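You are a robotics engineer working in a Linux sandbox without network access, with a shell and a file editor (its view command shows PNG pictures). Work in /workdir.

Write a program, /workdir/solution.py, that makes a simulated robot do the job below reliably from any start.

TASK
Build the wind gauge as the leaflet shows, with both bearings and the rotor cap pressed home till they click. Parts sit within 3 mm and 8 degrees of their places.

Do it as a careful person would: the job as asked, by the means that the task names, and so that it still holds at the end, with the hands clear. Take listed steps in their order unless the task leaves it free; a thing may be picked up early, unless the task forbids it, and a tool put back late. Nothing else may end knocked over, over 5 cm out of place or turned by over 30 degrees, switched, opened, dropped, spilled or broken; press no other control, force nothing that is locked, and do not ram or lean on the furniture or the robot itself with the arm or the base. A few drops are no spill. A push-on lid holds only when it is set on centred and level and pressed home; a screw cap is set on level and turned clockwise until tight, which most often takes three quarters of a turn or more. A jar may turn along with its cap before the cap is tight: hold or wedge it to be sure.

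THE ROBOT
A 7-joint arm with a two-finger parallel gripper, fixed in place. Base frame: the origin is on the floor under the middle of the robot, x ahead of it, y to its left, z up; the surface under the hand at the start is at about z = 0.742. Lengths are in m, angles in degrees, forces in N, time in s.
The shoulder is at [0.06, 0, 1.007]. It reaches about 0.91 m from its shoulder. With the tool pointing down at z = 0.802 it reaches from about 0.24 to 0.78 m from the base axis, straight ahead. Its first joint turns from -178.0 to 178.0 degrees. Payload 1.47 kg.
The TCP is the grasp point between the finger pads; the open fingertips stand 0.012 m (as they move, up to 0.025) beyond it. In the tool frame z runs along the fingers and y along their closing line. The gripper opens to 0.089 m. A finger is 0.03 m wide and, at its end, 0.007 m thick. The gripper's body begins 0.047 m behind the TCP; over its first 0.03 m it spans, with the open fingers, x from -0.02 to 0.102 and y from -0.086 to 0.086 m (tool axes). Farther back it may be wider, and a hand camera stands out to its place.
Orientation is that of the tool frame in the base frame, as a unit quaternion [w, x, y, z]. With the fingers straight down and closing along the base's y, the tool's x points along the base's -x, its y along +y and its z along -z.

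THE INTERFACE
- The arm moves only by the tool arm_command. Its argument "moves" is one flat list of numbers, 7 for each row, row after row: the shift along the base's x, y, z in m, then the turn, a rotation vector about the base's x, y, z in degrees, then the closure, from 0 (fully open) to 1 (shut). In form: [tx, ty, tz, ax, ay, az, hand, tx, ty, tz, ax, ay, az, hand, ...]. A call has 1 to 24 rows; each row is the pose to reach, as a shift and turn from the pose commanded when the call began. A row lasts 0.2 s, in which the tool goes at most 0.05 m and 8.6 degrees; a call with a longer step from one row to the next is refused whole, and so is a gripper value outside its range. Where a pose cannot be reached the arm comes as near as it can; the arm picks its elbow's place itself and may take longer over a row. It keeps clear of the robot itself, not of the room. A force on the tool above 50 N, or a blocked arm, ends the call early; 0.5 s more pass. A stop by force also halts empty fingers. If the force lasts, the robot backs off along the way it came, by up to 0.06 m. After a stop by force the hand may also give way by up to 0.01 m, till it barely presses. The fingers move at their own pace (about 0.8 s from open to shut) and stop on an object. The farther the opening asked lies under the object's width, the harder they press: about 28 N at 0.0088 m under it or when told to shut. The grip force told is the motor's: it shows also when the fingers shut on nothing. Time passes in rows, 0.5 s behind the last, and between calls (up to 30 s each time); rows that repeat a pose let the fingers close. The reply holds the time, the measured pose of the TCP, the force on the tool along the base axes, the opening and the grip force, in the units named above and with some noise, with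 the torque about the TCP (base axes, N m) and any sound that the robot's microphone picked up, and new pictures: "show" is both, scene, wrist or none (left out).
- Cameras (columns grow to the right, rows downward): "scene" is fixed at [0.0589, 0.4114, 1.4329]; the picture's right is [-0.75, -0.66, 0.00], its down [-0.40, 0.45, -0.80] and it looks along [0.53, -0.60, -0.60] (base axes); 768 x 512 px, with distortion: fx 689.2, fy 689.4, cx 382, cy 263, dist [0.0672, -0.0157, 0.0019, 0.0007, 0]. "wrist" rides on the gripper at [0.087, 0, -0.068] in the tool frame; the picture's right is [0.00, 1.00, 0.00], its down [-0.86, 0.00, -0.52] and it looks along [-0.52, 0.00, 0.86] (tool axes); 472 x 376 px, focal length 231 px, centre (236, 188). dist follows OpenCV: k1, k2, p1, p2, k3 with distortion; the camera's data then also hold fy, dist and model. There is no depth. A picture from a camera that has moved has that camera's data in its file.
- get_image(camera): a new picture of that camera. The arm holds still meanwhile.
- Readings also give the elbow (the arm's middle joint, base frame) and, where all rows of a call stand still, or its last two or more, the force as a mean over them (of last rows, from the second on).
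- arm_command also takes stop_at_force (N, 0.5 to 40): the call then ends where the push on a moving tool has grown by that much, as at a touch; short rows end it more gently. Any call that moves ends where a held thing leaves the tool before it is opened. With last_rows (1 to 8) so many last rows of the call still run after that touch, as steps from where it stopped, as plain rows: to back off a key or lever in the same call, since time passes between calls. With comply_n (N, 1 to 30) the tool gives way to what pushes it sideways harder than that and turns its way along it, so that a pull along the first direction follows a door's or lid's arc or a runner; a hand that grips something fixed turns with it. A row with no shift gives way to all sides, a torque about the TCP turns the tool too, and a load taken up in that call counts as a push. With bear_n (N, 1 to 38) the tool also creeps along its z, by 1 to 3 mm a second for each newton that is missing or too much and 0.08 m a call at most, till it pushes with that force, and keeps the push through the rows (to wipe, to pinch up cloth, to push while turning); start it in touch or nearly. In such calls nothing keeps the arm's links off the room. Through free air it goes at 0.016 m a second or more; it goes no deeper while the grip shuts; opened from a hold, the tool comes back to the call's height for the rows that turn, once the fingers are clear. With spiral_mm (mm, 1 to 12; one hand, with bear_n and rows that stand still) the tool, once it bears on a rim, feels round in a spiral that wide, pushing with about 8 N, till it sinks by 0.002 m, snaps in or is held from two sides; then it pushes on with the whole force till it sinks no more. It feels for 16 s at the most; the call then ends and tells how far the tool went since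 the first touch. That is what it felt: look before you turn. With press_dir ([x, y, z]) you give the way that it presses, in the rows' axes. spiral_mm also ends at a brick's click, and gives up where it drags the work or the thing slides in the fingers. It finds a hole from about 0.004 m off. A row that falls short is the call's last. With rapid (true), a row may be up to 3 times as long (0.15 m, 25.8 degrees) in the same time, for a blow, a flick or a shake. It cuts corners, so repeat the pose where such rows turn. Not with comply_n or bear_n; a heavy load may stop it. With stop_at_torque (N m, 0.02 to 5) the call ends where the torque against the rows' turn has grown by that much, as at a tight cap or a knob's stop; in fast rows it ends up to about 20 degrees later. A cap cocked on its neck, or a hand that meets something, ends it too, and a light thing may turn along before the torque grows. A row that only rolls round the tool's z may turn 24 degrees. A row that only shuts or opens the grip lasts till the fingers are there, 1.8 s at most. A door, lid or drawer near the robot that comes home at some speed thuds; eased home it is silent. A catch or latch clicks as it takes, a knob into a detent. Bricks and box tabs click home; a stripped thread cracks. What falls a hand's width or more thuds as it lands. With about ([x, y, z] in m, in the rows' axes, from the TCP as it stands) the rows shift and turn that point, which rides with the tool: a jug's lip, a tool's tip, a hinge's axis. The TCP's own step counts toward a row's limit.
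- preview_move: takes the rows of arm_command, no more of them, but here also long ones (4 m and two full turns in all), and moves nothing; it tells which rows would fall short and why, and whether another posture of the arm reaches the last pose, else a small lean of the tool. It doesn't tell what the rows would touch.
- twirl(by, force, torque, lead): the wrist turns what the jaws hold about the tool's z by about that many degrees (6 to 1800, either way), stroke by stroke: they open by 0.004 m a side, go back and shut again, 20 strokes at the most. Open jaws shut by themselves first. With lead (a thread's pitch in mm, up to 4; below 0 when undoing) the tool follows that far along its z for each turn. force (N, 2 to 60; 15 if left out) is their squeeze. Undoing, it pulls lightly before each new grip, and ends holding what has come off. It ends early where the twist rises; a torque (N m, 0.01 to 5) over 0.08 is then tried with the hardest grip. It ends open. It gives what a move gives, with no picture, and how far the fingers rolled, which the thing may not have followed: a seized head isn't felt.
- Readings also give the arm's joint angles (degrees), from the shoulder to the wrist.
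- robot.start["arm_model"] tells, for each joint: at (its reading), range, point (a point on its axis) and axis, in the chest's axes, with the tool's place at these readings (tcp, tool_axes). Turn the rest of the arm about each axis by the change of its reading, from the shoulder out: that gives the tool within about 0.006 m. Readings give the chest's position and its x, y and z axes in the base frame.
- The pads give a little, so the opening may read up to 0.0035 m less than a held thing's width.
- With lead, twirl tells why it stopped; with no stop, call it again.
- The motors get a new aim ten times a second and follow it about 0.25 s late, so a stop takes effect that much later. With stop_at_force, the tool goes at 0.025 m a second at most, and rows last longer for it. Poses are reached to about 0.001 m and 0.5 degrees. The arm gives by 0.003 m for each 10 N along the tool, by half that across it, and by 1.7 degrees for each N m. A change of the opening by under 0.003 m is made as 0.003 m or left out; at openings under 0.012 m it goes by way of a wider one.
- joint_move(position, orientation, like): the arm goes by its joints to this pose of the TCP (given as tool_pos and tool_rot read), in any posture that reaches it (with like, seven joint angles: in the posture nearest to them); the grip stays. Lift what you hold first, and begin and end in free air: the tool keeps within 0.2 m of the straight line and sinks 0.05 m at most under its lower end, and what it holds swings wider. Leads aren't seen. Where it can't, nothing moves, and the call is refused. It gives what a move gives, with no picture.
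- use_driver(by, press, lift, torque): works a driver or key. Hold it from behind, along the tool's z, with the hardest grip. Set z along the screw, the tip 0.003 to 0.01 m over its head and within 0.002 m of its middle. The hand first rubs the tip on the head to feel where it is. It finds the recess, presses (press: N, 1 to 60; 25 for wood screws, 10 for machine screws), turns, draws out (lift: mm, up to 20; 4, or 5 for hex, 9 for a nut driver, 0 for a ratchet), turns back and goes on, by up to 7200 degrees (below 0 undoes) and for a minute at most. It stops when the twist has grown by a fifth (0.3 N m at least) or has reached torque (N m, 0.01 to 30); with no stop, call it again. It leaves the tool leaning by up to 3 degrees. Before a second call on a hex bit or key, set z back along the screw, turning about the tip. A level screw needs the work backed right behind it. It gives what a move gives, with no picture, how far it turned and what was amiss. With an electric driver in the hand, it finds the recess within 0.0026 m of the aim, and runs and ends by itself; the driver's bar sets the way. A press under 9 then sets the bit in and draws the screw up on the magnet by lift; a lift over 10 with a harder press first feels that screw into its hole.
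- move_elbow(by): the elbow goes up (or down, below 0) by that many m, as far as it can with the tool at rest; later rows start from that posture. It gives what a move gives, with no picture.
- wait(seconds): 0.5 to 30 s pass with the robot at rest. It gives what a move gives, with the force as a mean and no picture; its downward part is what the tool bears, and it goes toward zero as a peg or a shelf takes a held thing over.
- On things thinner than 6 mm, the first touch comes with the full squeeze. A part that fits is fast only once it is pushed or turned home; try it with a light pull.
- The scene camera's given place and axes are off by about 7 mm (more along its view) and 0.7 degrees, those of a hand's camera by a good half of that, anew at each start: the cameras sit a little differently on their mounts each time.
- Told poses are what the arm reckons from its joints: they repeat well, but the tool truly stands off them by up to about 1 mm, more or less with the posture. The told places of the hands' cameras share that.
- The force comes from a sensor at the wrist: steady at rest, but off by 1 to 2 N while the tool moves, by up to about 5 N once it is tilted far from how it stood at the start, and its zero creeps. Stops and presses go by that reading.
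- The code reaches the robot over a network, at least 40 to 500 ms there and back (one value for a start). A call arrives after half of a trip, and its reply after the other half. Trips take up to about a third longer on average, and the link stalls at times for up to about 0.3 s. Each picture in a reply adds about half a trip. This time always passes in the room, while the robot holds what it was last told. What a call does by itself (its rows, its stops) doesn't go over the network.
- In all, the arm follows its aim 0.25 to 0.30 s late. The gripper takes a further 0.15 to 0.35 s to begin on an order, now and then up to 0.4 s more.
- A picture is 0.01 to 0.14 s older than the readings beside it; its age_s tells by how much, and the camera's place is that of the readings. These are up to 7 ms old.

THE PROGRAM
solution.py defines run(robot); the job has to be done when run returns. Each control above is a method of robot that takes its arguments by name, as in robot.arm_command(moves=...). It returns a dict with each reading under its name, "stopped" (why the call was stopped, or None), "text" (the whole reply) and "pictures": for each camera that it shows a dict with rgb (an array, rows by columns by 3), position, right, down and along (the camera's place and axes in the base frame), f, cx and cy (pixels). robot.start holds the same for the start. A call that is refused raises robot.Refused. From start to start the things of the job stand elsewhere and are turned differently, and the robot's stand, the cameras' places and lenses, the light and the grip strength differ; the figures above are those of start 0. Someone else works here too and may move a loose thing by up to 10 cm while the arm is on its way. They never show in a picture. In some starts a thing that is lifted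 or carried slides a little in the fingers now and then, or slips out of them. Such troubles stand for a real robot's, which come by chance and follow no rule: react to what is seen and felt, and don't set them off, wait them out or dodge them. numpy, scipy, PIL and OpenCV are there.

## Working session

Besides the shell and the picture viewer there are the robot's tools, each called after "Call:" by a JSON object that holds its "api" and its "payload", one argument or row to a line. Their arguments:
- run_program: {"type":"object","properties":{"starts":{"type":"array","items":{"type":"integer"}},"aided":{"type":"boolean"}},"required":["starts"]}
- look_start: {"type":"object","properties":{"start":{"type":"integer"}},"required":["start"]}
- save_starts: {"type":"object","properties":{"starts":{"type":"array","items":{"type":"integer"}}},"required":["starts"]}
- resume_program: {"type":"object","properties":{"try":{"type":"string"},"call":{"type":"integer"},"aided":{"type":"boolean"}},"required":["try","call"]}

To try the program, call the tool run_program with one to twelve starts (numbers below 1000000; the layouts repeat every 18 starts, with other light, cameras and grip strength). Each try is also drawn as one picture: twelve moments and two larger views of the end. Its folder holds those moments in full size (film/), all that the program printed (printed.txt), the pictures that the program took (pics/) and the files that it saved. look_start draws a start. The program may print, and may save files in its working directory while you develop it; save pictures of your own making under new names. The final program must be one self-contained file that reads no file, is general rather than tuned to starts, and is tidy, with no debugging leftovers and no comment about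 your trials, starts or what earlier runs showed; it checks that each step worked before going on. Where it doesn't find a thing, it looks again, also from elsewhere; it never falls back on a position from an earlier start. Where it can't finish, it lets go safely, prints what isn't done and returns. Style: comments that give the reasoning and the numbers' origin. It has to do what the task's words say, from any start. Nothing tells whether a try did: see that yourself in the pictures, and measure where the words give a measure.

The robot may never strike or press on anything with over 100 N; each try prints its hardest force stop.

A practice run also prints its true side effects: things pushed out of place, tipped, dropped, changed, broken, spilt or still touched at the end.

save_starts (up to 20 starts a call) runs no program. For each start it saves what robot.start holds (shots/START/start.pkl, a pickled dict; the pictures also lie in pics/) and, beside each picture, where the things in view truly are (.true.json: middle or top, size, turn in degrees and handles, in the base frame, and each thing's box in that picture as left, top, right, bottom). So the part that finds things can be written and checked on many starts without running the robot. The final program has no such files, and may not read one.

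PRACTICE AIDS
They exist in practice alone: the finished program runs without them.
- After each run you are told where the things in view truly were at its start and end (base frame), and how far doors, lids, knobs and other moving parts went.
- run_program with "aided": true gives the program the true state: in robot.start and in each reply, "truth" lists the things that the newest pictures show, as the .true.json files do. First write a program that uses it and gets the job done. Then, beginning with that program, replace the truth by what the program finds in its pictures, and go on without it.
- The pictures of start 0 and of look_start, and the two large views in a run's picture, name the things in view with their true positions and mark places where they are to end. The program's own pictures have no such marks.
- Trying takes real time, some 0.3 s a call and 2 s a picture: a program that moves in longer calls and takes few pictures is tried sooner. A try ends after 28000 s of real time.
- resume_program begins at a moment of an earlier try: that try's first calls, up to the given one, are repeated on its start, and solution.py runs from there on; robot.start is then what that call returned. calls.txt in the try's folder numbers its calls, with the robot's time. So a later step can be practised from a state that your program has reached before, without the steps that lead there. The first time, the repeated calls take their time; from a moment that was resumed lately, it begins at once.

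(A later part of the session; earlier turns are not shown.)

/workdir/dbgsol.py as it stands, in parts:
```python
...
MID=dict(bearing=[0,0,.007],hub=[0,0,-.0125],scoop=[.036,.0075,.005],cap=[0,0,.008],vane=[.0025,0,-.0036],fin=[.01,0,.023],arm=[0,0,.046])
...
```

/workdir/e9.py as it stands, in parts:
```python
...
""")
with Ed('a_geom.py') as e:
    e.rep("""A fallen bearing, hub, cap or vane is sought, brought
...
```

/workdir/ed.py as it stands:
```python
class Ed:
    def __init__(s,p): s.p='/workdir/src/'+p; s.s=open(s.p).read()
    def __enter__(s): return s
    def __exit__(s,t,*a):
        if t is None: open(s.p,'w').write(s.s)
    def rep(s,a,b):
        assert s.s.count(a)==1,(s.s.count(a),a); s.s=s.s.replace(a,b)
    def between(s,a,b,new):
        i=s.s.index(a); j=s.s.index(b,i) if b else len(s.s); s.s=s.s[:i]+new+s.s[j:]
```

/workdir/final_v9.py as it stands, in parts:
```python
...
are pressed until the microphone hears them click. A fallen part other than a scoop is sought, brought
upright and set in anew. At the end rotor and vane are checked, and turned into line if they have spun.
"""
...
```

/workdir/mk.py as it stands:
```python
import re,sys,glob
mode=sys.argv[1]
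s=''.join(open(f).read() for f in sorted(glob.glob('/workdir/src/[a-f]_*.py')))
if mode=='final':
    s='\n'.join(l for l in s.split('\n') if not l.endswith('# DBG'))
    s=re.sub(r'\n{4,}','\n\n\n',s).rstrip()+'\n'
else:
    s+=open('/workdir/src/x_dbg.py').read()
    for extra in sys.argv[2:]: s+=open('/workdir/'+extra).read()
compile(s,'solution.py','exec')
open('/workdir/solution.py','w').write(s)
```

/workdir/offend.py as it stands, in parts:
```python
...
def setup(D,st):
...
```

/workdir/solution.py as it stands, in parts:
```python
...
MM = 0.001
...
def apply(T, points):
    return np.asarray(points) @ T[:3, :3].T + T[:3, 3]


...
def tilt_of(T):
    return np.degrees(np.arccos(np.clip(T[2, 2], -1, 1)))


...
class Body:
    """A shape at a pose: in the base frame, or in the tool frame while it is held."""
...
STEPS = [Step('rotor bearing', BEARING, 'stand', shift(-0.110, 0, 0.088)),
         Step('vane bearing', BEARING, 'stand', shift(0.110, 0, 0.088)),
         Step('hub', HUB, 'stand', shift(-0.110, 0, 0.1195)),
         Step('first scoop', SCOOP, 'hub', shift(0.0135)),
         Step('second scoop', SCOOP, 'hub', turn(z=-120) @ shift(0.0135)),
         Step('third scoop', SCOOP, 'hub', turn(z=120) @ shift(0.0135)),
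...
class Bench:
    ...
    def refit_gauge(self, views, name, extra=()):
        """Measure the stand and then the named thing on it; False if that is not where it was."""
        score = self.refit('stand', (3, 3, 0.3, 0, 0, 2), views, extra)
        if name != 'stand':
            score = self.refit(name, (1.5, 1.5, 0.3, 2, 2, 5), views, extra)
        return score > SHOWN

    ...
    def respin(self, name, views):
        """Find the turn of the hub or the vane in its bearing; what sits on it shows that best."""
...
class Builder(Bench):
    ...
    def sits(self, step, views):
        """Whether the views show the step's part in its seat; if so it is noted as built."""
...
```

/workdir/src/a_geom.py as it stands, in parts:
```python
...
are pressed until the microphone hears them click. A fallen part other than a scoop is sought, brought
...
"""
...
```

```bash
cd /workdir && cat > e17.py <<'EOF'
from ed import Ed
with Ed('a_geom.py') as e:
    e.rep("upright and set in anew. At the end rotor and vane are checked, and turned into line if they have spun.","upright and set in anew. At the end rotor and vane are turned into line if they have spun, the vane is\nlevelled, and what sits on them is checked.")
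EOF
PYTHONPATH=. python3 e17.py; python3 mk.py final && cp solution.py final_v10.py && rm -rf src_old14 && cp -r src src_old14; grep -c 'DBG\|SIMULATED\|truth\|pickle\|self.planned' solution.py; awk 'length>120' solution.py; diff final_v9.py solution.py
```

```text
0
7c7,8
< upright and set in anew. At the end rotor and vane are checked, and turned into line if they have spun.
---
> upright and set in anew. At the end rotor and vane are turned into line if they have spun, the vane is
> levelled, and what sits on them is checked.
1299a1301
>         best, most_room = None, 6 * MM
1308,1310c1310,1317
<             if min(self.clearance(WRIST, tool) for tool in ends) > 13 * MM:
<                 return grasp
<         raise Trouble(f'the {kind.name} is out of reach')
---
>             room = min(self.clearance(WRIST, tool) for tool in ends)
>             if room > most_room:
>                 best, most_room = grasp, room
>             if room > 13 * MM:  # that is ample; failing it, the roomiest grasp has to do
>                 break
>         if best is None:
>             raise Trouble(f'the {kind.name} is out of reach or too near the gauge')
>         return best
```

Call:
{"api": "run_program", "payload": {
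  "starts": [420,421,422,423,424,425,426,427,428,429,430,431]
}}

```text
start 420: the program ran to its end; ended at 1049 s after 543 calls; force stops 0; side effects: none; picture: runs/067_start420/film.png
truly, at the start (base frame, m): wind gauge arm middle [0.666, -0.008, 0.777], turned -89.0 degrees; rotor hub middle [0.686, 0.362, 0.771], turned -89.0 degrees; wind scoop middle [0.72, 0.272, 0.756], turned -89.0 degrees; wind scoop middle [0.645, 0.271, 0.756], turned -89.0 degrees; wind scoop middle [0.57, 0.27, 0.756], turned -89.0 degrees; wind vane middle [0.703, -0.345, 0.763], turned -97.0 degrees; tail fin middle [0.631, -0.319, 0.771], turned -97.0 degrees; sealed bearing middle [0.564, -0.29, 0.742], turned -97.0 degrees; sealed bearing middle [0.555, -0.364, 0.742], turned -97.0 degrees; rotor cap middle [0.586, 0.361, 0.743], turned -89.0 degrees
truly, at the end (base frame, m): wind gauge arm middle [0.666, -0.008, 0.777], turned -89.0 degrees; rotor hub middle [0.664, 0.102, 0.838], turned -90.0 degrees; wind scoop middle [0.672, 0.052, 0.854], turned -90.0 degrees; wind scoop middle [0.617, 0.12, 0.854], turned 150.0 degrees; wind scoop middle [0.704, 0.133, 0.854], turned 30.0 degrees; wind vane middle [0.667, -0.12, 0.83], turned -89.0 degrees; tail fin middle [0.668, -0.19, 0.874], turned -89.0 degrees; sealed bearing middle [0.667, -0.118, 0.825], turned -78.0 degrees; rotor cap middle [0.664, 0.102, 0.869], turned -159.0 degrees
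All parts of the wind gauge are in place.

start 421: the program ran to its end; ended at 1184 s after 607 calls; force stops 0; side effects: none; picture: runs/067_start421/film.png
truly, at the start (base frame, m): wind gauge arm middle [0.661, 0.004, 0.793], turned -93.0 degrees; rotor hub middle [0.705, 0.372, 0.786], turned -93.0 degrees; wind scoop middle [0.733, 0.28, 0.772], turned -93.0 degrees; wind scoop middle [0.658, 0.284, 0.772], turned -93.0 degrees; wind scoop middle [0.583, 0.288, 0.772], turned -93.0 degrees; wind vane middle [0.69, -0.329, 0.779], turned -104.0 degrees; tail fin middle [0.622, -0.295, 0.786], turned -104.0 degrees; sealed bearing middle [0.559, -0.258, 0.758], turned -104.0 degrees; sealed bearing middle [0.541, -0.331, 0.758], turned -104.0 degrees; rotor cap middle [0.605, 0.378, 0.759], turned -93.0 degrees; vane parts tray middle [0.622, -0.315, 0.764], turned -104.0 degrees
truly, at the end (base frame, m): wind gauge arm middle [0.661, 0.004, 0.793], turned -93.0 degrees; rotor hub middle [0.667, 0.114, 0.853], turned -94.0 degrees; wind scoop middle [0.671, 0.064, 0.87], turned -94.0 degrees; wind scoop middle [0.621, 0.136, 0.87], turned 146.0 degrees; wind scoop middle [0.709, 0.143, 0.87], turned 26.0 degrees; wind vane middle [0.655, -0.108, 0.846], turned -92.0 degrees; tail fin middle [0.652, -0.178, 0.889], turned -92.0 degrees; sealed bearing middle [0.656, -0.106, 0.841], turned -51.0 degrees; rotor cap middle [0.667, 0.114, 0.884], turned -164.0 degrees
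rotor bearing: the bearing is not where it was.
All parts of the wind gauge are in place.

start 422: the program ran to its end; ended at 987 s after 565 calls; force stops 0; side effects: none; picture: runs/067_start422/film.png
truly, at the start (base frame, m): wind gauge arm middle [0.692, 0.028, 0.784], turned -82.0 degrees; rotor hub middle [0.663, 0.398, 0.777], turned -82.0 degrees; wind scoop middle [0.708, 0.312, 0.763], turned -82.0 degrees; wind scoop middle [0.634, 0.302, 0.763], turned -82.0 degrees; wind scoop middle [0.56, 0.291, 0.763], turned -82.0 degrees; wind vane middle [0.775, -0.247, 0.77], turned -84.0 degrees; tail fin middle [0.699, -0.237, 0.778], turned -85.0 degrees; sealed bearing middle [0.628, -0.224, 0.749], turned -85.0 degrees; sealed bearing middle [0.635, -0.299, 0.749], turned -85.0 degrees; rotor cap middle [0.564, 0.383, 0.75], turned -82.0 degrees
truly, at the end (base frame, m): wind gauge arm middle [0.692, 0.028, 0.784], turned -82.0 degrees; rotor hub middle [0.676, 0.137, 0.844], turned -82.0 degrees; wind scoop middle [0.691, 0.089, 0.861], turned -81.0 degrees; wind scoop middle [0.627, 0.148, 0.861], turned 158.0 degrees; wind scoop middle [0.711, 0.174, 0.861], turned 38.0 degrees; wind vane middle [0.708, -0.083, 0.837], turned -81.0 degrees; tail fin middle [0.719, -0.152, 0.88], turned -81.0 degrees; sealed bearing middle [0.708, -0.081, 0.832], turned -70.0 degrees; rotor cap middle [0.676, 0.137, 0.876], turned -150.0 degrees
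All parts of the wind gauge are in place.

start 423: the program ran to its end; ended at 1491 s after 813 calls; force stops 0; side effects: none; picture: runs/067_start423/film.png
truly, at the start (base frame, m): wind gauge arm middle [0.636, -0.283, 0.783], turned -99.0 degrees; rotor hub middle [0.721, 0.078, 0.776], turned -99.0 degrees; wind scoop middle [0.738, -0.017, 0.762], turned -99.0 degrees; wind scoop middle [0.664, -0.005, 0.762], turned -99.0 degrees; wind scoop middle [0.59, 0.007, 0.762], turned -99.0 degrees; wind vane middle [0.618, -0.568, 0.768], turned -101.0 degrees; tail fin middle [0.548, -0.537, 0.776], turned -101.0 degrees; sealed bearing middle [0.484, -0.504, 0.748], turned -101.0 degrees; sealed bearing middle [0.469, -0.577, 0.748], turned -101.0 degrees; rotor cap middle [0.622, 0.094, 0.749], turned -99.0 degrees; rotor parts tray middle [0.66, 0.017, 0.754], turned -99.0 degrees
truly, at the end (base frame, m): wind gauge arm middle [0.636, -0.283, 0.783], turned -99.0 degrees; rotor hub middle [0.654, -0.175, 0.843], turned -99.0 degrees; wind scoop middle [0.653, -0.225, 0.86], turned -99.0 degrees; wind scoop middle [0.61, -0.149, 0.86], turned 141.0 degrees; wind scoop middle [0.697, -0.149, 0.86], turned 21.0 degrees; wind vane middle [0.618, -0.394, 0.836], turned -99.0 degrees; tail fin middle [0.608, -0.462, 0.88], turned -99.0 degrees; sealed bearing middle [0.618, -0.392, 0.831], turned -101.0 degrees; rotor cap middle [0.654, -0.175, 0.874], turned 2.0 degrees
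cap: the part slipped out of the fingers.
All parts of the wind gauge are in place.

start 424: the program ran to its end; ended at 1972 s after 917 calls; force stops 0; side effects: none; picture: runs/067_start424/film.png
truly, at the start (base frame, m): wind gauge arm middle [0.658, -0.046, 0.782], turned -98.0 degrees; rotor hub middle [0.733, 0.317, 0.775], turned -98.0 degrees; wind scoop middle [0.753, 0.222, 0.761], turned -98.0 degrees; wind scoop middle [0.679, 0.233, 0.761], turned -98.0 degrees; wind scoop middle [0.604, 0.243, 0.761], turned -98.0 degrees; wind vane middle [0.661, -0.369, 0.768], turned -107.0 degrees; tail fin middle [0.594, -0.331, 0.775], turned -107.0 degrees; sealed bearing middle [0.533, -0.292, 0.747], turned -107.0 degrees; sealed bearing middle [0.512, -0.364, 0.747], turned -107.0 degrees; rotor cap middle [0.634, 0.331, 0.748], turned -98.0 degrees; vane parts tray middle [0.593, -0.352, 0.753], turned -107.0 degrees
truly, at the end (base frame, m): wind gauge arm middle [0.658, -0.046, 0.782], turned -98.0 degrees; rotor hub middle [0.673, 0.063, 0.842], turned -97.0 degrees; wind scoop middle [0.673, 0.012, 0.859], turned -97.0 degrees; wind scoop middle [0.628, 0.087, 0.859], turned 143.0 degrees; wind scoop middle [0.716, 0.089, 0.859], turned 23.0 degrees; wind vane middle [0.643, -0.157, 0.835], turned -97.0 degrees; tail fin middle [0.634, -0.227, 0.878], turned -97.0 degrees; sealed bearing middle [0.643, -0.155, 0.83], turned -90.0 degrees; rotor cap middle [0.673, 0.063, 0.873], turned -161.0 degrees
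fin: the part slipped out of the fingers.
Picking up the fin: the part slipped out of the fingers.
Picking up the fin: the fingers did not close on the fin.
Picking up the fin: the part slipped out of the fingers.
All parts of the wind gauge are in place.

start 425: the program ran to its end; ended at 1583 s after 805 calls; force stops 0; side effects: none; picture: runs/067_start425/film.png
truly, at the start (base frame, m): wind gauge arm middle [0.649, -0.116, 0.789], turned -94.0 degrees; rotor hub middle [0.696, 0.252, 0.782], turned -94.0 degrees; wind scoop middle [0.723, 0.159, 0.768], turned -94.0 degrees; wind scoop middle [0.648, 0.164, 0.768], turned -94.0 degrees; wind scoop middle [0.574, 0.168, 0.768], turned -94.0 degrees; wind vane middle [0.67, -0.396, 0.775], turned -90.0 degrees; tail fin middle [0.595, -0.379, 0.782], turned -90.0 degrees; sealed bearing middle [0.525, -0.359, 0.754], turned -90.0 degrees; sealed bearing middle [0.525, -0.434, 0.754], turned -90.0 degrees; rotor cap middle [0.597, 0.258, 0.755], turned -94.0 degrees; rotor parts tray middle [0.642, 0.185, 0.76], turned -94.0 degrees
truly, at the end (base frame, m): wind gauge arm middle [0.649, -0.116, 0.789], turned -94.0 degrees; rotor hub middle [0.655, -0.006, 0.849], turned -93.0 degrees; wind scoop middle [0.66, -0.057, 0.866], turned -93.0 degrees; wind scoop middle [0.609, 0.015, 0.866], turned 147.0 degrees; wind scoop middle [0.696, 0.023, 0.866], turned 27.0 degrees; wind vane middle [0.642, -0.228, 0.842], turned -93.0 degrees; tail fin middle [0.638, -0.298, 0.885], turned -94.0 degrees; sealed bearing middle [0.642, -0.226, 0.837], turned -84.0 degrees; rotor cap middle [0.655, -0.006, 0.88], turned -164.0 degrees
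rotor bearing: the part slipped out of the fingers.
rotor bearing: the part slipped out of the fingers.
rotor bearing: the bearing is not where it was.
All parts of the wind gauge are in place.

start 426: the program ran to its end; ended at 1005 s after 557 calls; force stops 0; side effects: none; picture: runs/067_start426/film.png
truly, at the start (base frame, m): wind gauge arm middle [0.684, 0.004, 0.791], turned -91.0 degrees; rotor hub middle [0.713, 0.373, 0.784], turned -91.0 degrees; wind scoop middle [0.745, 0.282, 0.77], turned -91.0 degrees; wind scoop middle [0.67, 0.283, 0.77], turned -91.0 degrees; wind scoop middle [0.595, 0.284, 0.77], turned -91.0 degrees; wind vane middle [0.687, -0.278, 0.777], turned -78.0 degrees; tail fin middle [0.61, -0.277, 0.784], turned -78.0 degrees; sealed bearing middle [0.538, -0.271, 0.756], turned -78.0 degrees; sealed bearing middle [0.553, -0.344, 0.756], turned -78.0 degrees; rotor cap middle [0.614, 0.375, 0.757], turned -91.0 degrees
truly, at the end (base frame, m): wind gauge arm middle [0.684, 0.004, 0.791], turned -91.0 degrees; rotor hub middle [0.686, 0.114, 0.851], turned -91.0 degrees; wind scoop middle [0.693, 0.064, 0.868], turned -90.0 degrees; wind scoop middle [0.639, 0.134, 0.868], turned 148.0 degrees; wind scoop middle [0.726, 0.145, 0.868], turned 29.0 degrees; wind vane middle [0.682, -0.109, 0.844], turned -91.0 degrees; tail fin middle [0.681, -0.179, 0.887], turned -91.0 degrees; sealed bearing middle [0.682, -0.106, 0.839], turned -73.0 degrees; rotor cap middle [0.686, 0.114, 0.882], turned -160.0 degrees
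All parts of the wind gauge are in place.

start 427: the program ran to its end; ended at 1071 s after 565 calls; force stops 0; side effects: none; picture: runs/067_start427/film.png
truly, at the start (base frame, m): wind gauge arm middle [0.701, 0.07, 0.784], turned -75.0 degrees; rotor hub middle [0.631, 0.434, 0.777], turned -75.0 degrees; wind scoop middle [0.686, 0.355, 0.763], turned -75.0 degrees; wind scoop middle [0.613, 0.336, 0.763], turned -75.0 degrees; wind scoop middle [0.541, 0.317, 0.763], turned -75.0 degrees; wind vane middle [0.8, -0.206, 0.77], turned -82.0 degrees; tail fin middle [0.724, -0.199, 0.777], turned -82.0 degrees; sealed bearing middle [0.652, -0.19, 0.749], turned -82.0 degrees; sealed bearing middle [0.663, -0.264, 0.749], turned -82.0 degrees; rotor cap middle [0.534, 0.409, 0.75], turned -75.0 degrees; rotor parts tray middle [0.601, 0.354, 0.755], turned -75.0 degrees
truly, at the end (base frame, m): wind gauge arm middle [0.701, 0.07, 0.784], turned -75.0 degrees; rotor hub middle [0.673, 0.176, 0.844], turned -75.0 degrees; wind scoop middle [0.693, 0.13, 0.861], turned -75.0 degrees; wind scoop middle [0.623, 0.182, 0.861], turned 165.0 degrees; wind scoop middle [0.703, 0.217, 0.861], turned 45.0 degrees; wind vane middle [0.729, -0.039, 0.837], turned -75.0 degrees; tail fin middle [0.747, -0.107, 0.88], turned -76.0 degrees; sealed bearing middle [0.728, -0.036, 0.832], turned -62.0 degrees; rotor cap middle [0.673, 0.176, 0.875], turned -146.0 degrees
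All parts of the wind gauge are in place.

start 428: the program ran to its end; ended at 1028 s after 589 calls; force stops 0; side effects: none; picture: runs/067_start428/film.png
truly, at the start (base frame, m): wind gauge arm middle [0.687, -0.178, 0.789], turned -95.0 degrees; rotor hub middle [0.743, 0.189, 0.782], turned -95.0 degrees; wind scoop middle [0.768, 0.096, 0.768], turned -95.0 degrees; wind scoop middle [0.693, 0.102, 0.768], turned -95.0 degrees; wind scoop middle [0.618, 0.108, 0.768], turned -95.0 degrees; wind vane middle [0.686, -0.503, 0.774], turned -111.0 degrees; tail fin middle [0.623, -0.459, 0.782], turned -112.0 degrees; sealed bearing middle [0.565, -0.415, 0.754], turned -112.0 degrees; sealed bearing middle [0.538, -0.485, 0.754], turned -112.0 degrees; rotor cap middle [0.643, 0.197, 0.755], turned -95.0 degrees
truly, at the end (base frame, m): wind gauge arm middle [0.687, -0.178, 0.789], turned -95.0 degrees; rotor hub middle [0.696, -0.068, 0.849], turned -94.0 degrees; wind scoop middle [0.699, -0.119, 0.866], turned -94.0 degrees; wind scoop middle [0.65, -0.046, 0.866], turned 146.0 degrees; wind scoop middle [0.738, -0.04, 0.866], turned 26.0 degrees; wind vane middle [0.677, -0.289, 0.842], turned -94.0 degrees; tail fin middle [0.672, -0.358, 0.886], turned -95.0 degrees; sealed bearing middle [0.678, -0.287, 0.837], turned -98.0 degrees; sealed bearing middle [0.696, -0.068, 0.837], turned -72.0 degrees; rotor cap middle [0.696, -0.068, 0.88], turned -178.0 degrees
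All parts of the wind gauge are in place.

start 429: the program ran to its end; ended at 1121 s after 581 calls; force stops 0; side effects: none; picture: runs/067_start429/film.png
truly, at the start (base frame, m): wind gauge arm middle [0.681, -0.121, 0.787], turned -93.0 degrees; rotor hub middle [0.726, 0.247, 0.781], turned -93.0 degrees; wind scoop middle [0.753, 0.155, 0.766], turned -93.0 degrees; wind scoop middle [0.678, 0.159, 0.766], turned -93.0 degrees; wind scoop middle [0.603, 0.163, 0.766], turned -93.0 degrees; wind vane middle [0.698, -0.402, 0.773], turned -88.0 degrees; tail fin middle [0.623, -0.387, 0.781], turned -88.0 degrees; sealed bearing middle [0.552, -0.369, 0.752], turned -88.0 degrees; sealed bearing middle [0.554, -0.444, 0.752], turned -88.0 degrees; rotor cap middle [0.626, 0.253, 0.753], turned -93.0 degrees; rotor parts tray middle [0.672, 0.18, 0.758], turned -93.0 degrees
truly, at the end (base frame, m): wind gauge arm middle [0.681, -0.121, 0.787], turned -93.0 degrees; rotor hub middle [0.686, -0.011, 0.848], turned -92.0 degrees; wind scoop middle [0.692, -0.062, 0.864], turned -92.0 degrees; wind scoop middle [0.64, 0.009, 0.864], turned 148.0 degrees; wind scoop middle [0.727, 0.019, 0.864], turned 28.0 degrees; wind vane middle [0.675, -0.233, 0.84], turned -93.0 degrees; tail fin middle [0.671, -0.302, 0.885], turned -93.0 degrees; sealed bearing middle [0.675, -0.231, 0.835], turned -87.0 degrees; sealed bearing middle [0.687, -0.011, 0.835], turned -63.0 degrees; rotor cap middle [0.686, -0.011, 0.879], turned -179.0 degrees
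All parts of the wind gauge are in place.

start 430: the program ran to its end; ended at 1011 s after 582 calls; force stops 0; side effects: none; picture: runs/067_start430/film.png
truly, at the start (base frame, m): wind gauge arm middle [0.661, 0.148, 0.776], turned -81.0 degrees; rotor hub middle [0.626, 0.517, 0.769], turned -81.0 degrees; wind scoop middle [0.673, 0.433, 0.755], turned -81.0 degrees; wind scoop middle [0.599, 0.421, 0.755], turned -81.0 degrees; wind scoop middle [0.525, 0.409, 0.755], turned -81.0 degrees; wind vane middle [0.758, -0.146, 0.762], turned -76.0 degrees; tail fin middle [0.682, -0.148, 0.77], turned -76.0 degrees; sealed bearing middle [0.609, -0.145, 0.741], turned -76.0 degrees; sealed bearing middle [0.627, -0.218, 0.741], turned -76.0 degrees; rotor cap middle [0.527, 0.501, 0.742], turned -81.0 degrees; rotor parts tray middle [0.588, 0.44, 0.747], turned -81.0 degrees
truly, at the end (base frame, m): wind gauge arm middle [0.661, 0.148, 0.776], turned -81.0 degrees; rotor hub middle [0.643, 0.256, 0.836], turned -80.0 degrees; wind scoop middle [0.659, 0.209, 0.853], turned -80.0 degrees; wind scoop middle [0.594, 0.266, 0.853], turned 160.0 degrees; wind scoop middle [0.676, 0.295, 0.853], turned 40.0 degrees; wind vane middle [0.679, 0.037, 0.829], turned -80.0 degrees; tail fin middle [0.69, -0.032, 0.872], turned -80.0 degrees; sealed bearing middle [0.678, 0.039, 0.824], turned -57.0 degrees; rotor cap middle [0.643, 0.256, 0.868], turned -149.0 degrees
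All parts of the wind gauge are in place.

start 431: the program ran to its end; ended at 1069 s after 570 calls; force stops 0; side effects: none; picture: runs/067_start431/film.png
truly, at the start (base frame, m): wind gauge arm middle [0.656, -0.186, 0.792], turned -104.0 degrees; rotor hub middle [0.768, 0.167, 0.785], turned -104.0 degrees; wind scoop middle [0.778, 0.071, 0.771], turned -104.0 degrees; wind scoop middle [0.706, 0.089, 0.771], turned -104.0 degrees; wind scoop middle [0.633, 0.107, 0.771], turned -104.0 degrees; wind vane middle [0.618, -0.497, 0.778], turned -98.0 degrees; tail fin middle [0.547, -0.469, 0.785], turned -99.0 degrees; sealed bearing middle [0.481, -0.439, 0.757], turned -99.0 degrees; sealed bearing middle [0.469, -0.513, 0.757], turned -99.0 degrees; rotor cap middle [0.671, 0.191, 0.758], turned -104.0 degrees; vane parts tray middle [0.549, -0.49, 0.763], turned -99.0 degrees
truly, at the end (base frame, m): wind gauge arm middle [0.656, -0.186, 0.792], turned -104.0 degrees; rotor hub middle [0.682, -0.08, 0.852], turned -103.0 degrees; wind scoop middle [0.678, -0.13, 0.869], turned -103.0 degrees; wind scoop middle [0.641, -0.051, 0.869], turned 136.0 degrees; wind scoop middle [0.728, -0.059, 0.869], turned 17.0 degrees; wind vane middle [0.629, -0.295, 0.845], turned -103.0 degrees; tail fin middle [0.614, -0.363, 0.889], turned -103.0 degrees; sealed bearing middle [0.63, -0.293, 0.84], turned -57.0 degrees; rotor cap middle [0.682, -0.08, 0.883], turned -175.0 degrees
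rotor bearing: the bearing is not where it was.
All parts of the wind gauge are in place.
```

```bash
cd /workdir && cmp solution.py final_v10.py && cmp solution.py runs/067_start420/solution.py && echo "same file" && cat > chk067.py <<'EOF'
import numpy as np,sys
# stand, hub, three scoops, vane, fin, vane bearing, cap
R={
420:"666 -8 777 -89;664 102 838 -90;672 52 854 -90;617 120 854 150;704 133 854 30;667 -120 830 -89;668 -190 874 -89;667 -118 825 0;664 102 869 0",
421:"661 4 793 -93;667 114 853 -94;671 64 870 -94;621 136 870 146;709 143 870 26;655 -108 846 -92;652 -178 889 -92;656 -106 841 0;667 114 884 0",
422:"692 28 784 -82;676 137 844 -82;691 89 861 -81;627 148 861 158;711 174 861 38;708 -83 837 -81;719 -152 880 -81;708 -81 832 0;676 137 876 0",
423:"636 -283 783 -99;654 -175 843 -99;653 -225 860 -99;610 -149 860 141;697 -149 860 21;618 -394 836 -99;608 -462 880 -99;618 -392 831 0;654 -175 874 0",
424:"658 -46 782 -98;673 63 842 -97;673 12 859 -97;628 87 859 143;716 89 859 23;643 -157 835 -97;634 -227 878 -97;643 -155 830 0;673 63 873 0",
425:"649 -116 789 -94;655 -6 849 -93;660 -57 866 -93;609 15 866 147;696 23 866 27;642 -228 842 -93;638 -298 885 -94;642 -226 837 0;655 -6 880 0",
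426:"684 4 791 -91;686 114 851 -91;693 64 868 -90;639 134 868 148;726 145 868 29;682 -109 844 -91;681 -179 887 -91;682 -106 839 0;686 114 882 0",
427:"701 70 784 -75;673 176 844 -75;693 130 861 -75;623 182 861 165;703 217 861 45;729 -39 837 -75;747 -107 880 -76;728 -36 832 0;673 176 875 0",
428:"687 -178 789 -95;696 -68 849 -94;699 -119 866 -94;650 -46 866 146;738 -40 866 26;677 -289 842 -94;672 -358 886 -95;678 -287 837 0;696 -68 880 0",
429:"681 -121 787 -93;686 -11 848 -92;692 -62 864 -92;640 9 864 148;727 19 864 28;675 -233 840 -93;671 -302 885 -93;675 -231 835 0;686 -11 879 0",
430:"661 148 776 -81;643 256 836 -80;659 209 853 -80;594 266 853 160;676 295 853 40;679 37 829 -80;690 -32 872 -80;678 39 824 0;643 256 868 0",
431:"656 -186 792 -104;682 -80 852 -103;678 -130 869 -103;641 -51 869 136;728 -59 869 17;629 -295 845 -103;614 -363 889 -103;630 -293 840 0;682 -80 883 0"}
def report(R):
    rot=lambda a:np.exp(1j*np.radians(a)); sc=49.5+7.5j
    nom=[(-110,60.4,0),(-110+sc,78.3,0),(-110+sc*rot(-120),78.3,-120),(-110+sc*rot(120),78.3,120),(112.4,53.2,0),(182.3,97.5,0),(110,48,None),(-110,91.5,None)]
    print('      hub sc1 sc2 sc3 vane fin brg cap (mm from the ideal place on the stand) | worst turn')
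    for s,r in R.items():
        a=np.array([[float(x) for x in p.split()] for p in r.split(';')]); st=a[0]; d=[];t=[]
        yaw=np.clip(np.degrees(np.angle(complex(*(a[7]-a[1])[:2]))),st[3]-.5,st[3]+.5)  # the told turn is rounded to a degree
        for p,(xy,z,y) in zip(a[1:],nom):
            q=complex(*(p-st)[:2])/rot(yaw); d.append(np.hypot(abs(q-xy),p[2]-st[2]-z))
            if y is not None: t.append(abs((p[3]-st[3]-y+180)%360-180))
        print(s,np.round(d,1),max(t))
if __name__=='__main__': report(R)
EOF
python3 chk067.py
```

```text
same file
      hub sc1 sc2 sc3 vane fin brg cap (mm from the ideal place on the stand) | worst turn
420 [0.8 1.6 1.5 1.7 0.7 0.8 0.5 0.7] 1.0
421 [0.7 1.4 2.  2.3 0.5 1.5 0.5 0.7] 1.0
422 [0.4 1.4 1.3 1.6 0.4 1.6 0.2 0.5] 1.0
423 [0.7 1.4 1.6 1.8 0.5 2.1 0.5 0.7] 0.0
424 [0.4 1.7 1.9 1.4 0.5 1.8 0.  0.5] 1.0
425 [0.8 1.6 1.8 1.5 0.3 1.5 0.4 0.9] 1.0
426 [0.4 1.4 1.7 1.4 0.7 1.7 0.  0.5] 1.0
427 [0.7 1.4 1.5 1.4 0.4 1.6 0.8 0.8] 1.0
428 [0.5 1.5 1.7 1.4 1.3 1.8 0.6 0.6] 1.0
429 [0.8 1.7 1.6 1.6 0.5 1.5 0.5 0.7] 1.0
430 [0.9 1.3 1.9 2.2 0.2 1.5 0.7 0.9] 1.0
431 [1.  1.7 1.5 1.7 0.4 1.3 0.2 1. ] 1.0
```

View /workdir/runs/067_start424/film.png

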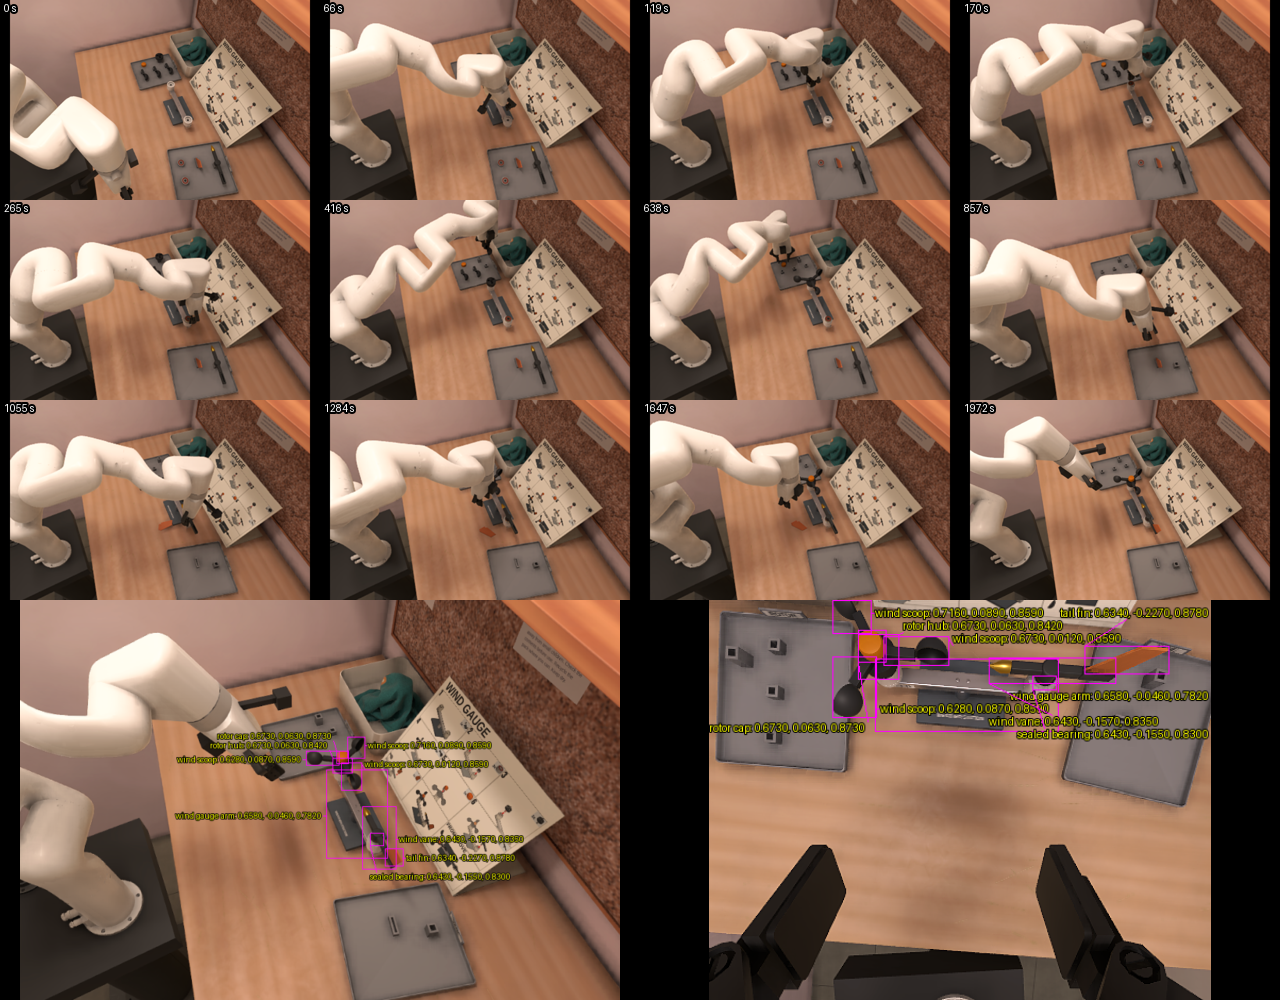

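Call:
{"api": "run_program", "payload": {
  "starts": [432,433,434,435,436,437]
}}

```text
start 432: the program ran to its end; ended at 1108 s after 574 calls; force stops 0; side effects: none; picture: runs/068_start432/film.png
truly, at the start (base frame, m): wind gauge arm middle [0.643, -0.187, 0.782], turned -95.0 degrees; rotor hub middle [0.701, 0.179, 0.775], turned -95.0 degrees; wind scoop middle [0.726, 0.086, 0.761], turned -95.0 degrees; wind scoop middle [0.651, 0.093, 0.761], turned -95.0 degrees; wind scoop middle [0.576, 0.099, 0.761], turned -95.0 degrees; wind vane middle [0.629, -0.489, 0.768], turned -91.0 degrees; tail fin middle [0.554, -0.471, 0.775], turned -91.0 degrees; sealed bearing middle [0.485, -0.449, 0.747], turned -91.0 degrees; sealed bearing middle [0.484, -0.524, 0.747], turned -91.0 degrees; rotor cap middle [0.602, 0.188, 0.748], turned -95.0 degrees
truly, at the end (base frame, m): wind gauge arm middle [0.643, -0.187, 0.782], turned -95.0 degrees; rotor hub middle [0.653, -0.077, 0.842], turned -95.0 degrees; wind scoop middle [0.656, -0.128, 0.859], turned -95.0 degrees; wind scoop middle [0.608, -0.055, 0.859], turned 145.0 degrees; wind scoop middle [0.695, -0.049, 0.859], turned 25.0 degrees; wind vane middle [0.633, -0.299, 0.835], turned -94.0 degrees; tail fin middle [0.628, -0.369, 0.877], turned -94.0 degrees; sealed bearing middle [0.633, -0.296, 0.83], turned -34.0 degrees; rotor cap middle [0.653, -0.077, 0.873], turned 176.0 degrees
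vane bearing: the bearing is not where it was.
All parts of the wind gauge are in place.

start 433: the program ran to its end; ended at 1155 s after 588 calls; force stops 0; side effects: none; picture: runs/068_start433/film.png
truly, at the start (base frame, m): wind gauge arm middle [0.649, -0.178, 0.79], turned -98.0 degrees; rotor hub middle [0.723, 0.185, 0.783], turned -98.0 degrees; wind scoop middle [0.743, 0.091, 0.769], turned -98.0 degrees; wind scoop middle [0.669, 0.101, 0.769], turned -98.0 degrees; wind scoop middle [0.595, 0.111, 0.769], turned -98.0 degrees; wind vane middle [0.633, -0.457, 0.775], turned -90.0 degrees; tail fin middle [0.558, -0.439, 0.783], turned -91.0 degrees; sealed bearing middle [0.488, -0.418, 0.755], turned -91.0 degrees; sealed bearing middle [0.487, -0.493, 0.755], turned -91.0 degrees; rotor cap middle [0.624, 0.198, 0.756], turned -98.0 degrees; rotor parts tray middle [0.665, 0.122, 0.761], turned -98.0 degrees
truly, at the end (base frame, m): wind gauge arm middle [0.649, -0.178, 0.79], turned -98.0 degrees; rotor hub middle [0.663, -0.069, 0.85], turned -97.0 degrees; wind scoop middle [0.665, -0.12, 0.867], turned -97.0 degrees; wind scoop middle [0.619, -0.045, 0.867], turned 143.0 degrees; wind scoop middle [0.706, -0.043, 0.867], turned 23.0 degrees; wind vane middle [0.634, -0.29, 0.843], turned -98.0 degrees; tail fin middle [0.625, -0.359, 0.886], turned -97.0 degrees; sealed bearing middle [0.635, -0.287, 0.838], turned -87.0 degrees; rotor cap middle [0.663, -0.069, 0.881], turned -170.0 degrees
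fin: the fin is not where it was.
All parts of the wind gauge are in place.

start 434: the program ran to its end; ended at 1075 s after 557 calls; force stops 0; side effects: none; picture: runs/068_start434/film.png
truly, at the start (base frame, m): wind gauge arm middle [0.648, -0.085, 0.792], turned -92.0 degrees; rotor hub middle [0.685, 0.284, 0.785], turned -92.0 degrees; wind scoop middle [0.715, 0.192, 0.771], turned -92.0 degrees; wind scoop middle [0.64, 0.195, 0.771], turned -92.0 degrees; wind scoop middle [0.565, 0.197, 0.771], turned -92.0 degrees; wind vane middle [0.683, -0.423, 0.777], turned -98.0 degrees; tail fin middle [0.611, -0.396, 0.785], turned -98.0 degrees; sealed bearing middle [0.544, -0.367, 0.757], turned -98.0 degrees; sealed bearing middle [0.534, -0.442, 0.757], turned -98.0 degrees; rotor cap middle [0.585, 0.287, 0.758], turned -92.0 degrees; rotor parts tray middle [0.633, 0.216, 0.763], turned -92.0 degrees
truly, at the end (base frame, m): wind gauge arm middle [0.648, -0.085, 0.792], turned -92.0 degrees; rotor hub middle [0.652, 0.025, 0.852], turned -93.0 degrees; wind scoop middle [0.657, -0.025, 0.869], turned -93.0 degrees; wind scoop middle [0.605, 0.045, 0.869], turned 147.0 degrees; wind scoop middle [0.692, 0.055, 0.869], turned 27.0 degrees; wind vane middle [0.644, -0.197, 0.845], turned -91.0 degrees; tail fin middle [0.642, -0.266, 0.889], turned -92.0 degrees; sealed bearing middle [0.644, -0.195, 0.84], turned -78.0 degrees; rotor cap middle [0.652, 0.025, 0.883], turned 169.0 degrees
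All parts of the wind gauge are in place.

start 435: the program ran to its end; ended at 1225 s after 583 calls; force stops 0; side effects: none; picture: runs/068_start435/film.png
truly, at the start (base frame, m): wind gauge arm middle [0.656, -0.17, 0.778], turned -92.0 degrees; rotor hub middle [0.691, 0.199, 0.772], turned -92.0 degrees; wind scoop middle [0.721, 0.107, 0.757], turned -92.0 degrees; wind scoop middle [0.646, 0.109, 0.757], turned -92.0 degrees; wind scoop middle [0.571, 0.111, 0.757], turned -92.0 degrees; wind vane middle [0.681, -0.471, 0.764], turned -96.0 degrees; tail fin middle [0.609, -0.445, 0.772], turned -96.0 degrees; sealed bearing middle [0.541, -0.418, 0.743], turned -96.0 degrees; sealed bearing middle [0.533, -0.492, 0.743], turned -96.0 degrees; rotor cap middle [0.591, 0.202, 0.744], turned -92.0 degrees
truly, at the end (base frame, m): wind gauge arm middle [0.656, -0.17, 0.778], turned -92.0 degrees; rotor hub middle [0.658, -0.06, 0.839], turned -91.0 degrees; wind scoop middle [0.665, -0.111, 0.856], turned -91.0 degrees; wind scoop middle [0.612, -0.041, 0.856], turned 149.0 degrees; wind scoop middle [0.699, -0.03, 0.856], turned 29.0 degrees; wind vane middle [0.652, -0.282, 0.832], turned -92.0 degrees; tail fin middle [0.65, -0.352, 0.875], turned -92.0 degrees; sealed bearing middle [0.653, -0.28, 0.826], turned -96.0 degrees; rotor cap middle [0.658, -0.06, 0.87], turned -110.0 degrees
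cap: the cap is not where it was.
All parts of the wind gauge are in place.

start 436: the program ran to its end; ended at 998 s after 574 calls; force stops 0; side effects: none; picture: runs/068_start436/film.png
truly, at the start (base frame, m): wind gauge arm middle [0.682, -0.003, 0.78], turned -88.0 degrees; rotor hub middle [0.695, 0.368, 0.773], turned -88.0 degrees; wind scoop middle [0.73, 0.278, 0.759], turned -88.0 degrees; wind scoop middle [0.655, 0.276, 0.759], turned -88.0 degrees; wind scoop middle [0.58, 0.273, 0.759], turned -88.0 degrees; wind vane middle [0.725, -0.288, 0.765], turned -91.0 degrees; tail fin middle [0.651, -0.269, 0.773], turned -91.0 degrees; sealed bearing middle [0.581, -0.248, 0.745], turned -91.0 degrees; sealed bearing middle [0.58, -0.323, 0.745], turned -91.0 degrees; rotor cap middle [0.595, 0.365, 0.746], turned -88.0 degrees; vane parts tray middle [0.655, -0.29, 0.751], turned -91.0 degrees
truly, at the end (base frame, m): wind gauge arm middle [0.682, -0.003, 0.78], turned -88.0 degrees; rotor hub middle [0.678, 0.107, 0.84], turned -89.0 degrees; wind scoop middle [0.686, 0.058, 0.857], turned -88.0 degrees; wind scoop middle [0.63, 0.125, 0.857], turned 152.0 degrees; wind scoop middle [0.716, 0.14, 0.857], turned 32.0 degrees; wind vane middle [0.685, -0.115, 0.833], turned -88.0 degrees; tail fin middle [0.688, -0.186, 0.875], turned -88.0 degrees; sealed bearing middle [0.685, -0.113, 0.828], turned -76.0 degrees; rotor cap middle [0.678, 0.107, 0.871], turned -96.0 degrees
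cap: the cap is not where it was.
All parts of the wind gauge are in place.

start 437: the program ran to its end; ended at 1130 s after 577 calls; force stops 0; side effects: none; picture: runs/068_start437/film.png
truly, at the start (base frame, m): wind gauge arm middle [0.709, -0.061, 0.79], turned -87.0 degrees; rotor hub middle [0.714, 0.31, 0.784], turned -87.0 degrees; wind scoop middle [0.751, 0.221, 0.769], turned -87.0 degrees; wind scoop middle [0.676, 0.217, 0.769], turned -87.0 degrees; wind scoop middle [0.601, 0.213, 0.769], turned -87.0 degrees; wind vane middle [0.746, -0.347, 0.776], turned -93.0 degrees; tail fin middle [0.673, -0.326, 0.784], turned -93.0 degrees; sealed bearing middle [0.604, -0.302, 0.755], turned -93.0 degrees; sealed bearing middle [0.6, -0.377, 0.755], turned -93.0 degrees; rotor cap middle [0.614, 0.304, 0.756], turned -87.0 degrees; vane parts tray middle [0.676, -0.346, 0.761], turned -93.0 degrees
truly, at the end (base frame, m): wind gauge arm middle [0.709, -0.061, 0.79], turned -87.0 degrees; rotor hub middle [0.703, 0.049, 0.851], turned -87.0 degrees; wind scoop middle [0.713, -0.001, 0.867], turned -87.0 degrees; wind scoop middle [0.655, 0.064, 0.867], turned 153.0 degrees; wind scoop middle [0.74, 0.082, 0.867], turned 33.0 degrees; wind vane middle [0.715, -0.173, 0.843], turned -86.0 degrees; tail fin middle [0.72, -0.243, 0.886], turned -86.0 degrees; sealed bearing middle [0.715, -0.171, 0.838], turned -78.0 degrees; rotor cap middle [0.703, 0.049, 0.882], turned -169.0 degrees
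All parts of the wind gauge are in place.
```

```bash
cd /workdir && cmp solution.py runs/068_start437/solution.py && echo "solution.py is the file that was tried" && python3 - <<'EOF'
from chk067 import report
report({
432:"643 -187 782 -95;653 -77 842 -95;656 -128 859 -95;608 -55 859 145;695 -49 859 25;633 -299 835 -94;628 -369 877 -94;633 -296 830 0;653 -77 873 0",
433:"649 -178 790 -98;663 -69 850 -97;665 -120 867 -97;619 -45 867 143;706 -43 867 23;634 -290 843 -98;625 -359 886 -97;635 -287 838 0;663 -69 881 0",
434:"648 -85 792 -92;652 25 852 -93;657 -25 869 -93;605 45 869 147;692 55 869 27;644 -197 845 -91;642 -266 889 -92;644 -195 840 0;652 25 883 0",
435:"656 -170 778 -92;658 -60 839 -91;665 -111 856 -91;612 -41 856 149;699 -30 856 29;652 -282 832 -92;650 -352 875 -92;653 -280 826 0;658 -60 870 0",
436:"682 -3 780 -88;678 107 840 -89;686 58 857 -88;630 125 857 152;716 140 857 32;685 -115 833 -88;688 -186 875 -88;685 -113 828 0;678 107 871 0",
437:"709 -61 790 -87;703 49 851 -87;713 -1 867 -87;655 64 867 153;740 82 867 33;715 -173 843 -86;720 -243 886 -86;715 -171 838 0;703 49 882 0"})
EOF
grep -n 'open(\|DBG\|truth\|pickle\|np.load\|imread\|imwrite' solution.py; grep -n 'print(' solution.py; cat runs/06[78]_*/printed.txt | sort | uniq -c
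```

```text
solution.py is the file that was tried
      hub sc1 sc2 sc3 vane fin brg cap (mm from the ideal place on the stand) | worst turn
432 [0.6 1.4 1.3 1.6 0.3 3.  0.5 0.7] 1.0
433 [0.5 1.8 1.4 1.3 0.7 1.5 0.4 0.6] 1.0
434 [0.4 1.5 1.7 1.3 0.4 1.4 0.1 0.5] 1.0
435 [1.1 1.3 0.9 0.4 1.4 1.3 0.1 1. ] 1.0
436 [0.6 2.1 2.3 1.5 0.7 2.6 0.5 0.7] 1.0
437 [0.6 1.5 1.5 1.4 0.3 1.8 0.2 0.5] 1.0
1490:            print(f'Putting the {kind.name} back: {trouble}.')
1757:                print(f'Picking up the {kind.name}: {trouble}.')
1795:                print(f'{step.name}: {trouble}.')
1809:                print(f'{step.name}: no click, so it is taken out again.')
1899:            print(f'Stopped: {trouble}.')
1901:    print(f'Not done: {", ".join(undone)}.' if undone else 'All parts of the wind gauge are in place.')
     18 All parts of the wind gauge are in place.
      1 Picking up the fin: the fingers did not close on the fin.
      2 Picking up the fin: the part slipped out of the fingers.
      2 cap: the cap is not where it was.
      1 cap: the part slipped out of the fingers.
      1 fin: the fin is not where it was.
      1 fin: the part slipped out of the fingers.
      3 rotor bearing: the bearing is not where it was.
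      2 rotor bearing: the part slipped out of the fingers.
      1 vane bearing: the bearing is not where it was.
```

```bash
cd /workdir && cat > off432.py <<'EOF'
from offend import *
for s,st in {432:(643,-187,782,-95),436:(682,-3,780,-88),434:(648,-85,792,-92)}.items():
    with contextlib.redirect_stdout(io.StringIO()):
        b,ns,V=setup(f'runs/068_start{s}/pics/',st)
        for p in (STEPS[1],STEPS[7],STEPS[8]): b.built[p.name]=Body(p.kind.shape,b.built[p.parent].pose@p.seat)
        views=[V(n) for n in ns[-2:]]
        b.refit_gauge(views,'stand'); b.respin('vane',views); b.refit_gauge(views,'vane'); b.sits(STEPS[8],views)
    ideal=b.built['stand'].pose@STEPS[7].seat; m=apply(b.built['fin'].pose,MID['fin'])
    print(s,'vane tilt',round(tilt_of(b.built['vane'].pose),1),'| fin middle from ideal on stand',round(np.linalg.norm(m-apply(ideal@STEPS[8].seat,MID['fin']))/MM,1),'| from its seat in the vane',round(np.linalg.norm(m-apply(b.built['vane'].pose@STEPS[8].seat,MID['fin']))/MM,1))
EOF
python3 off432.py; cmp solution.py final_v10.py && echo unchanged
```

```text
432 vane tilt 1.8 | fin middle from ideal on stand 2.7 | from its seat in the vane 0.6
436 vane tilt 1.5 | fin middle from ideal on stand 2.3 | from its seat in the vane 0.7
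434 vane tilt 0.5 | fin middle from ideal on stand 1.3 | from its seat in the vane 0.9
unchanged
```

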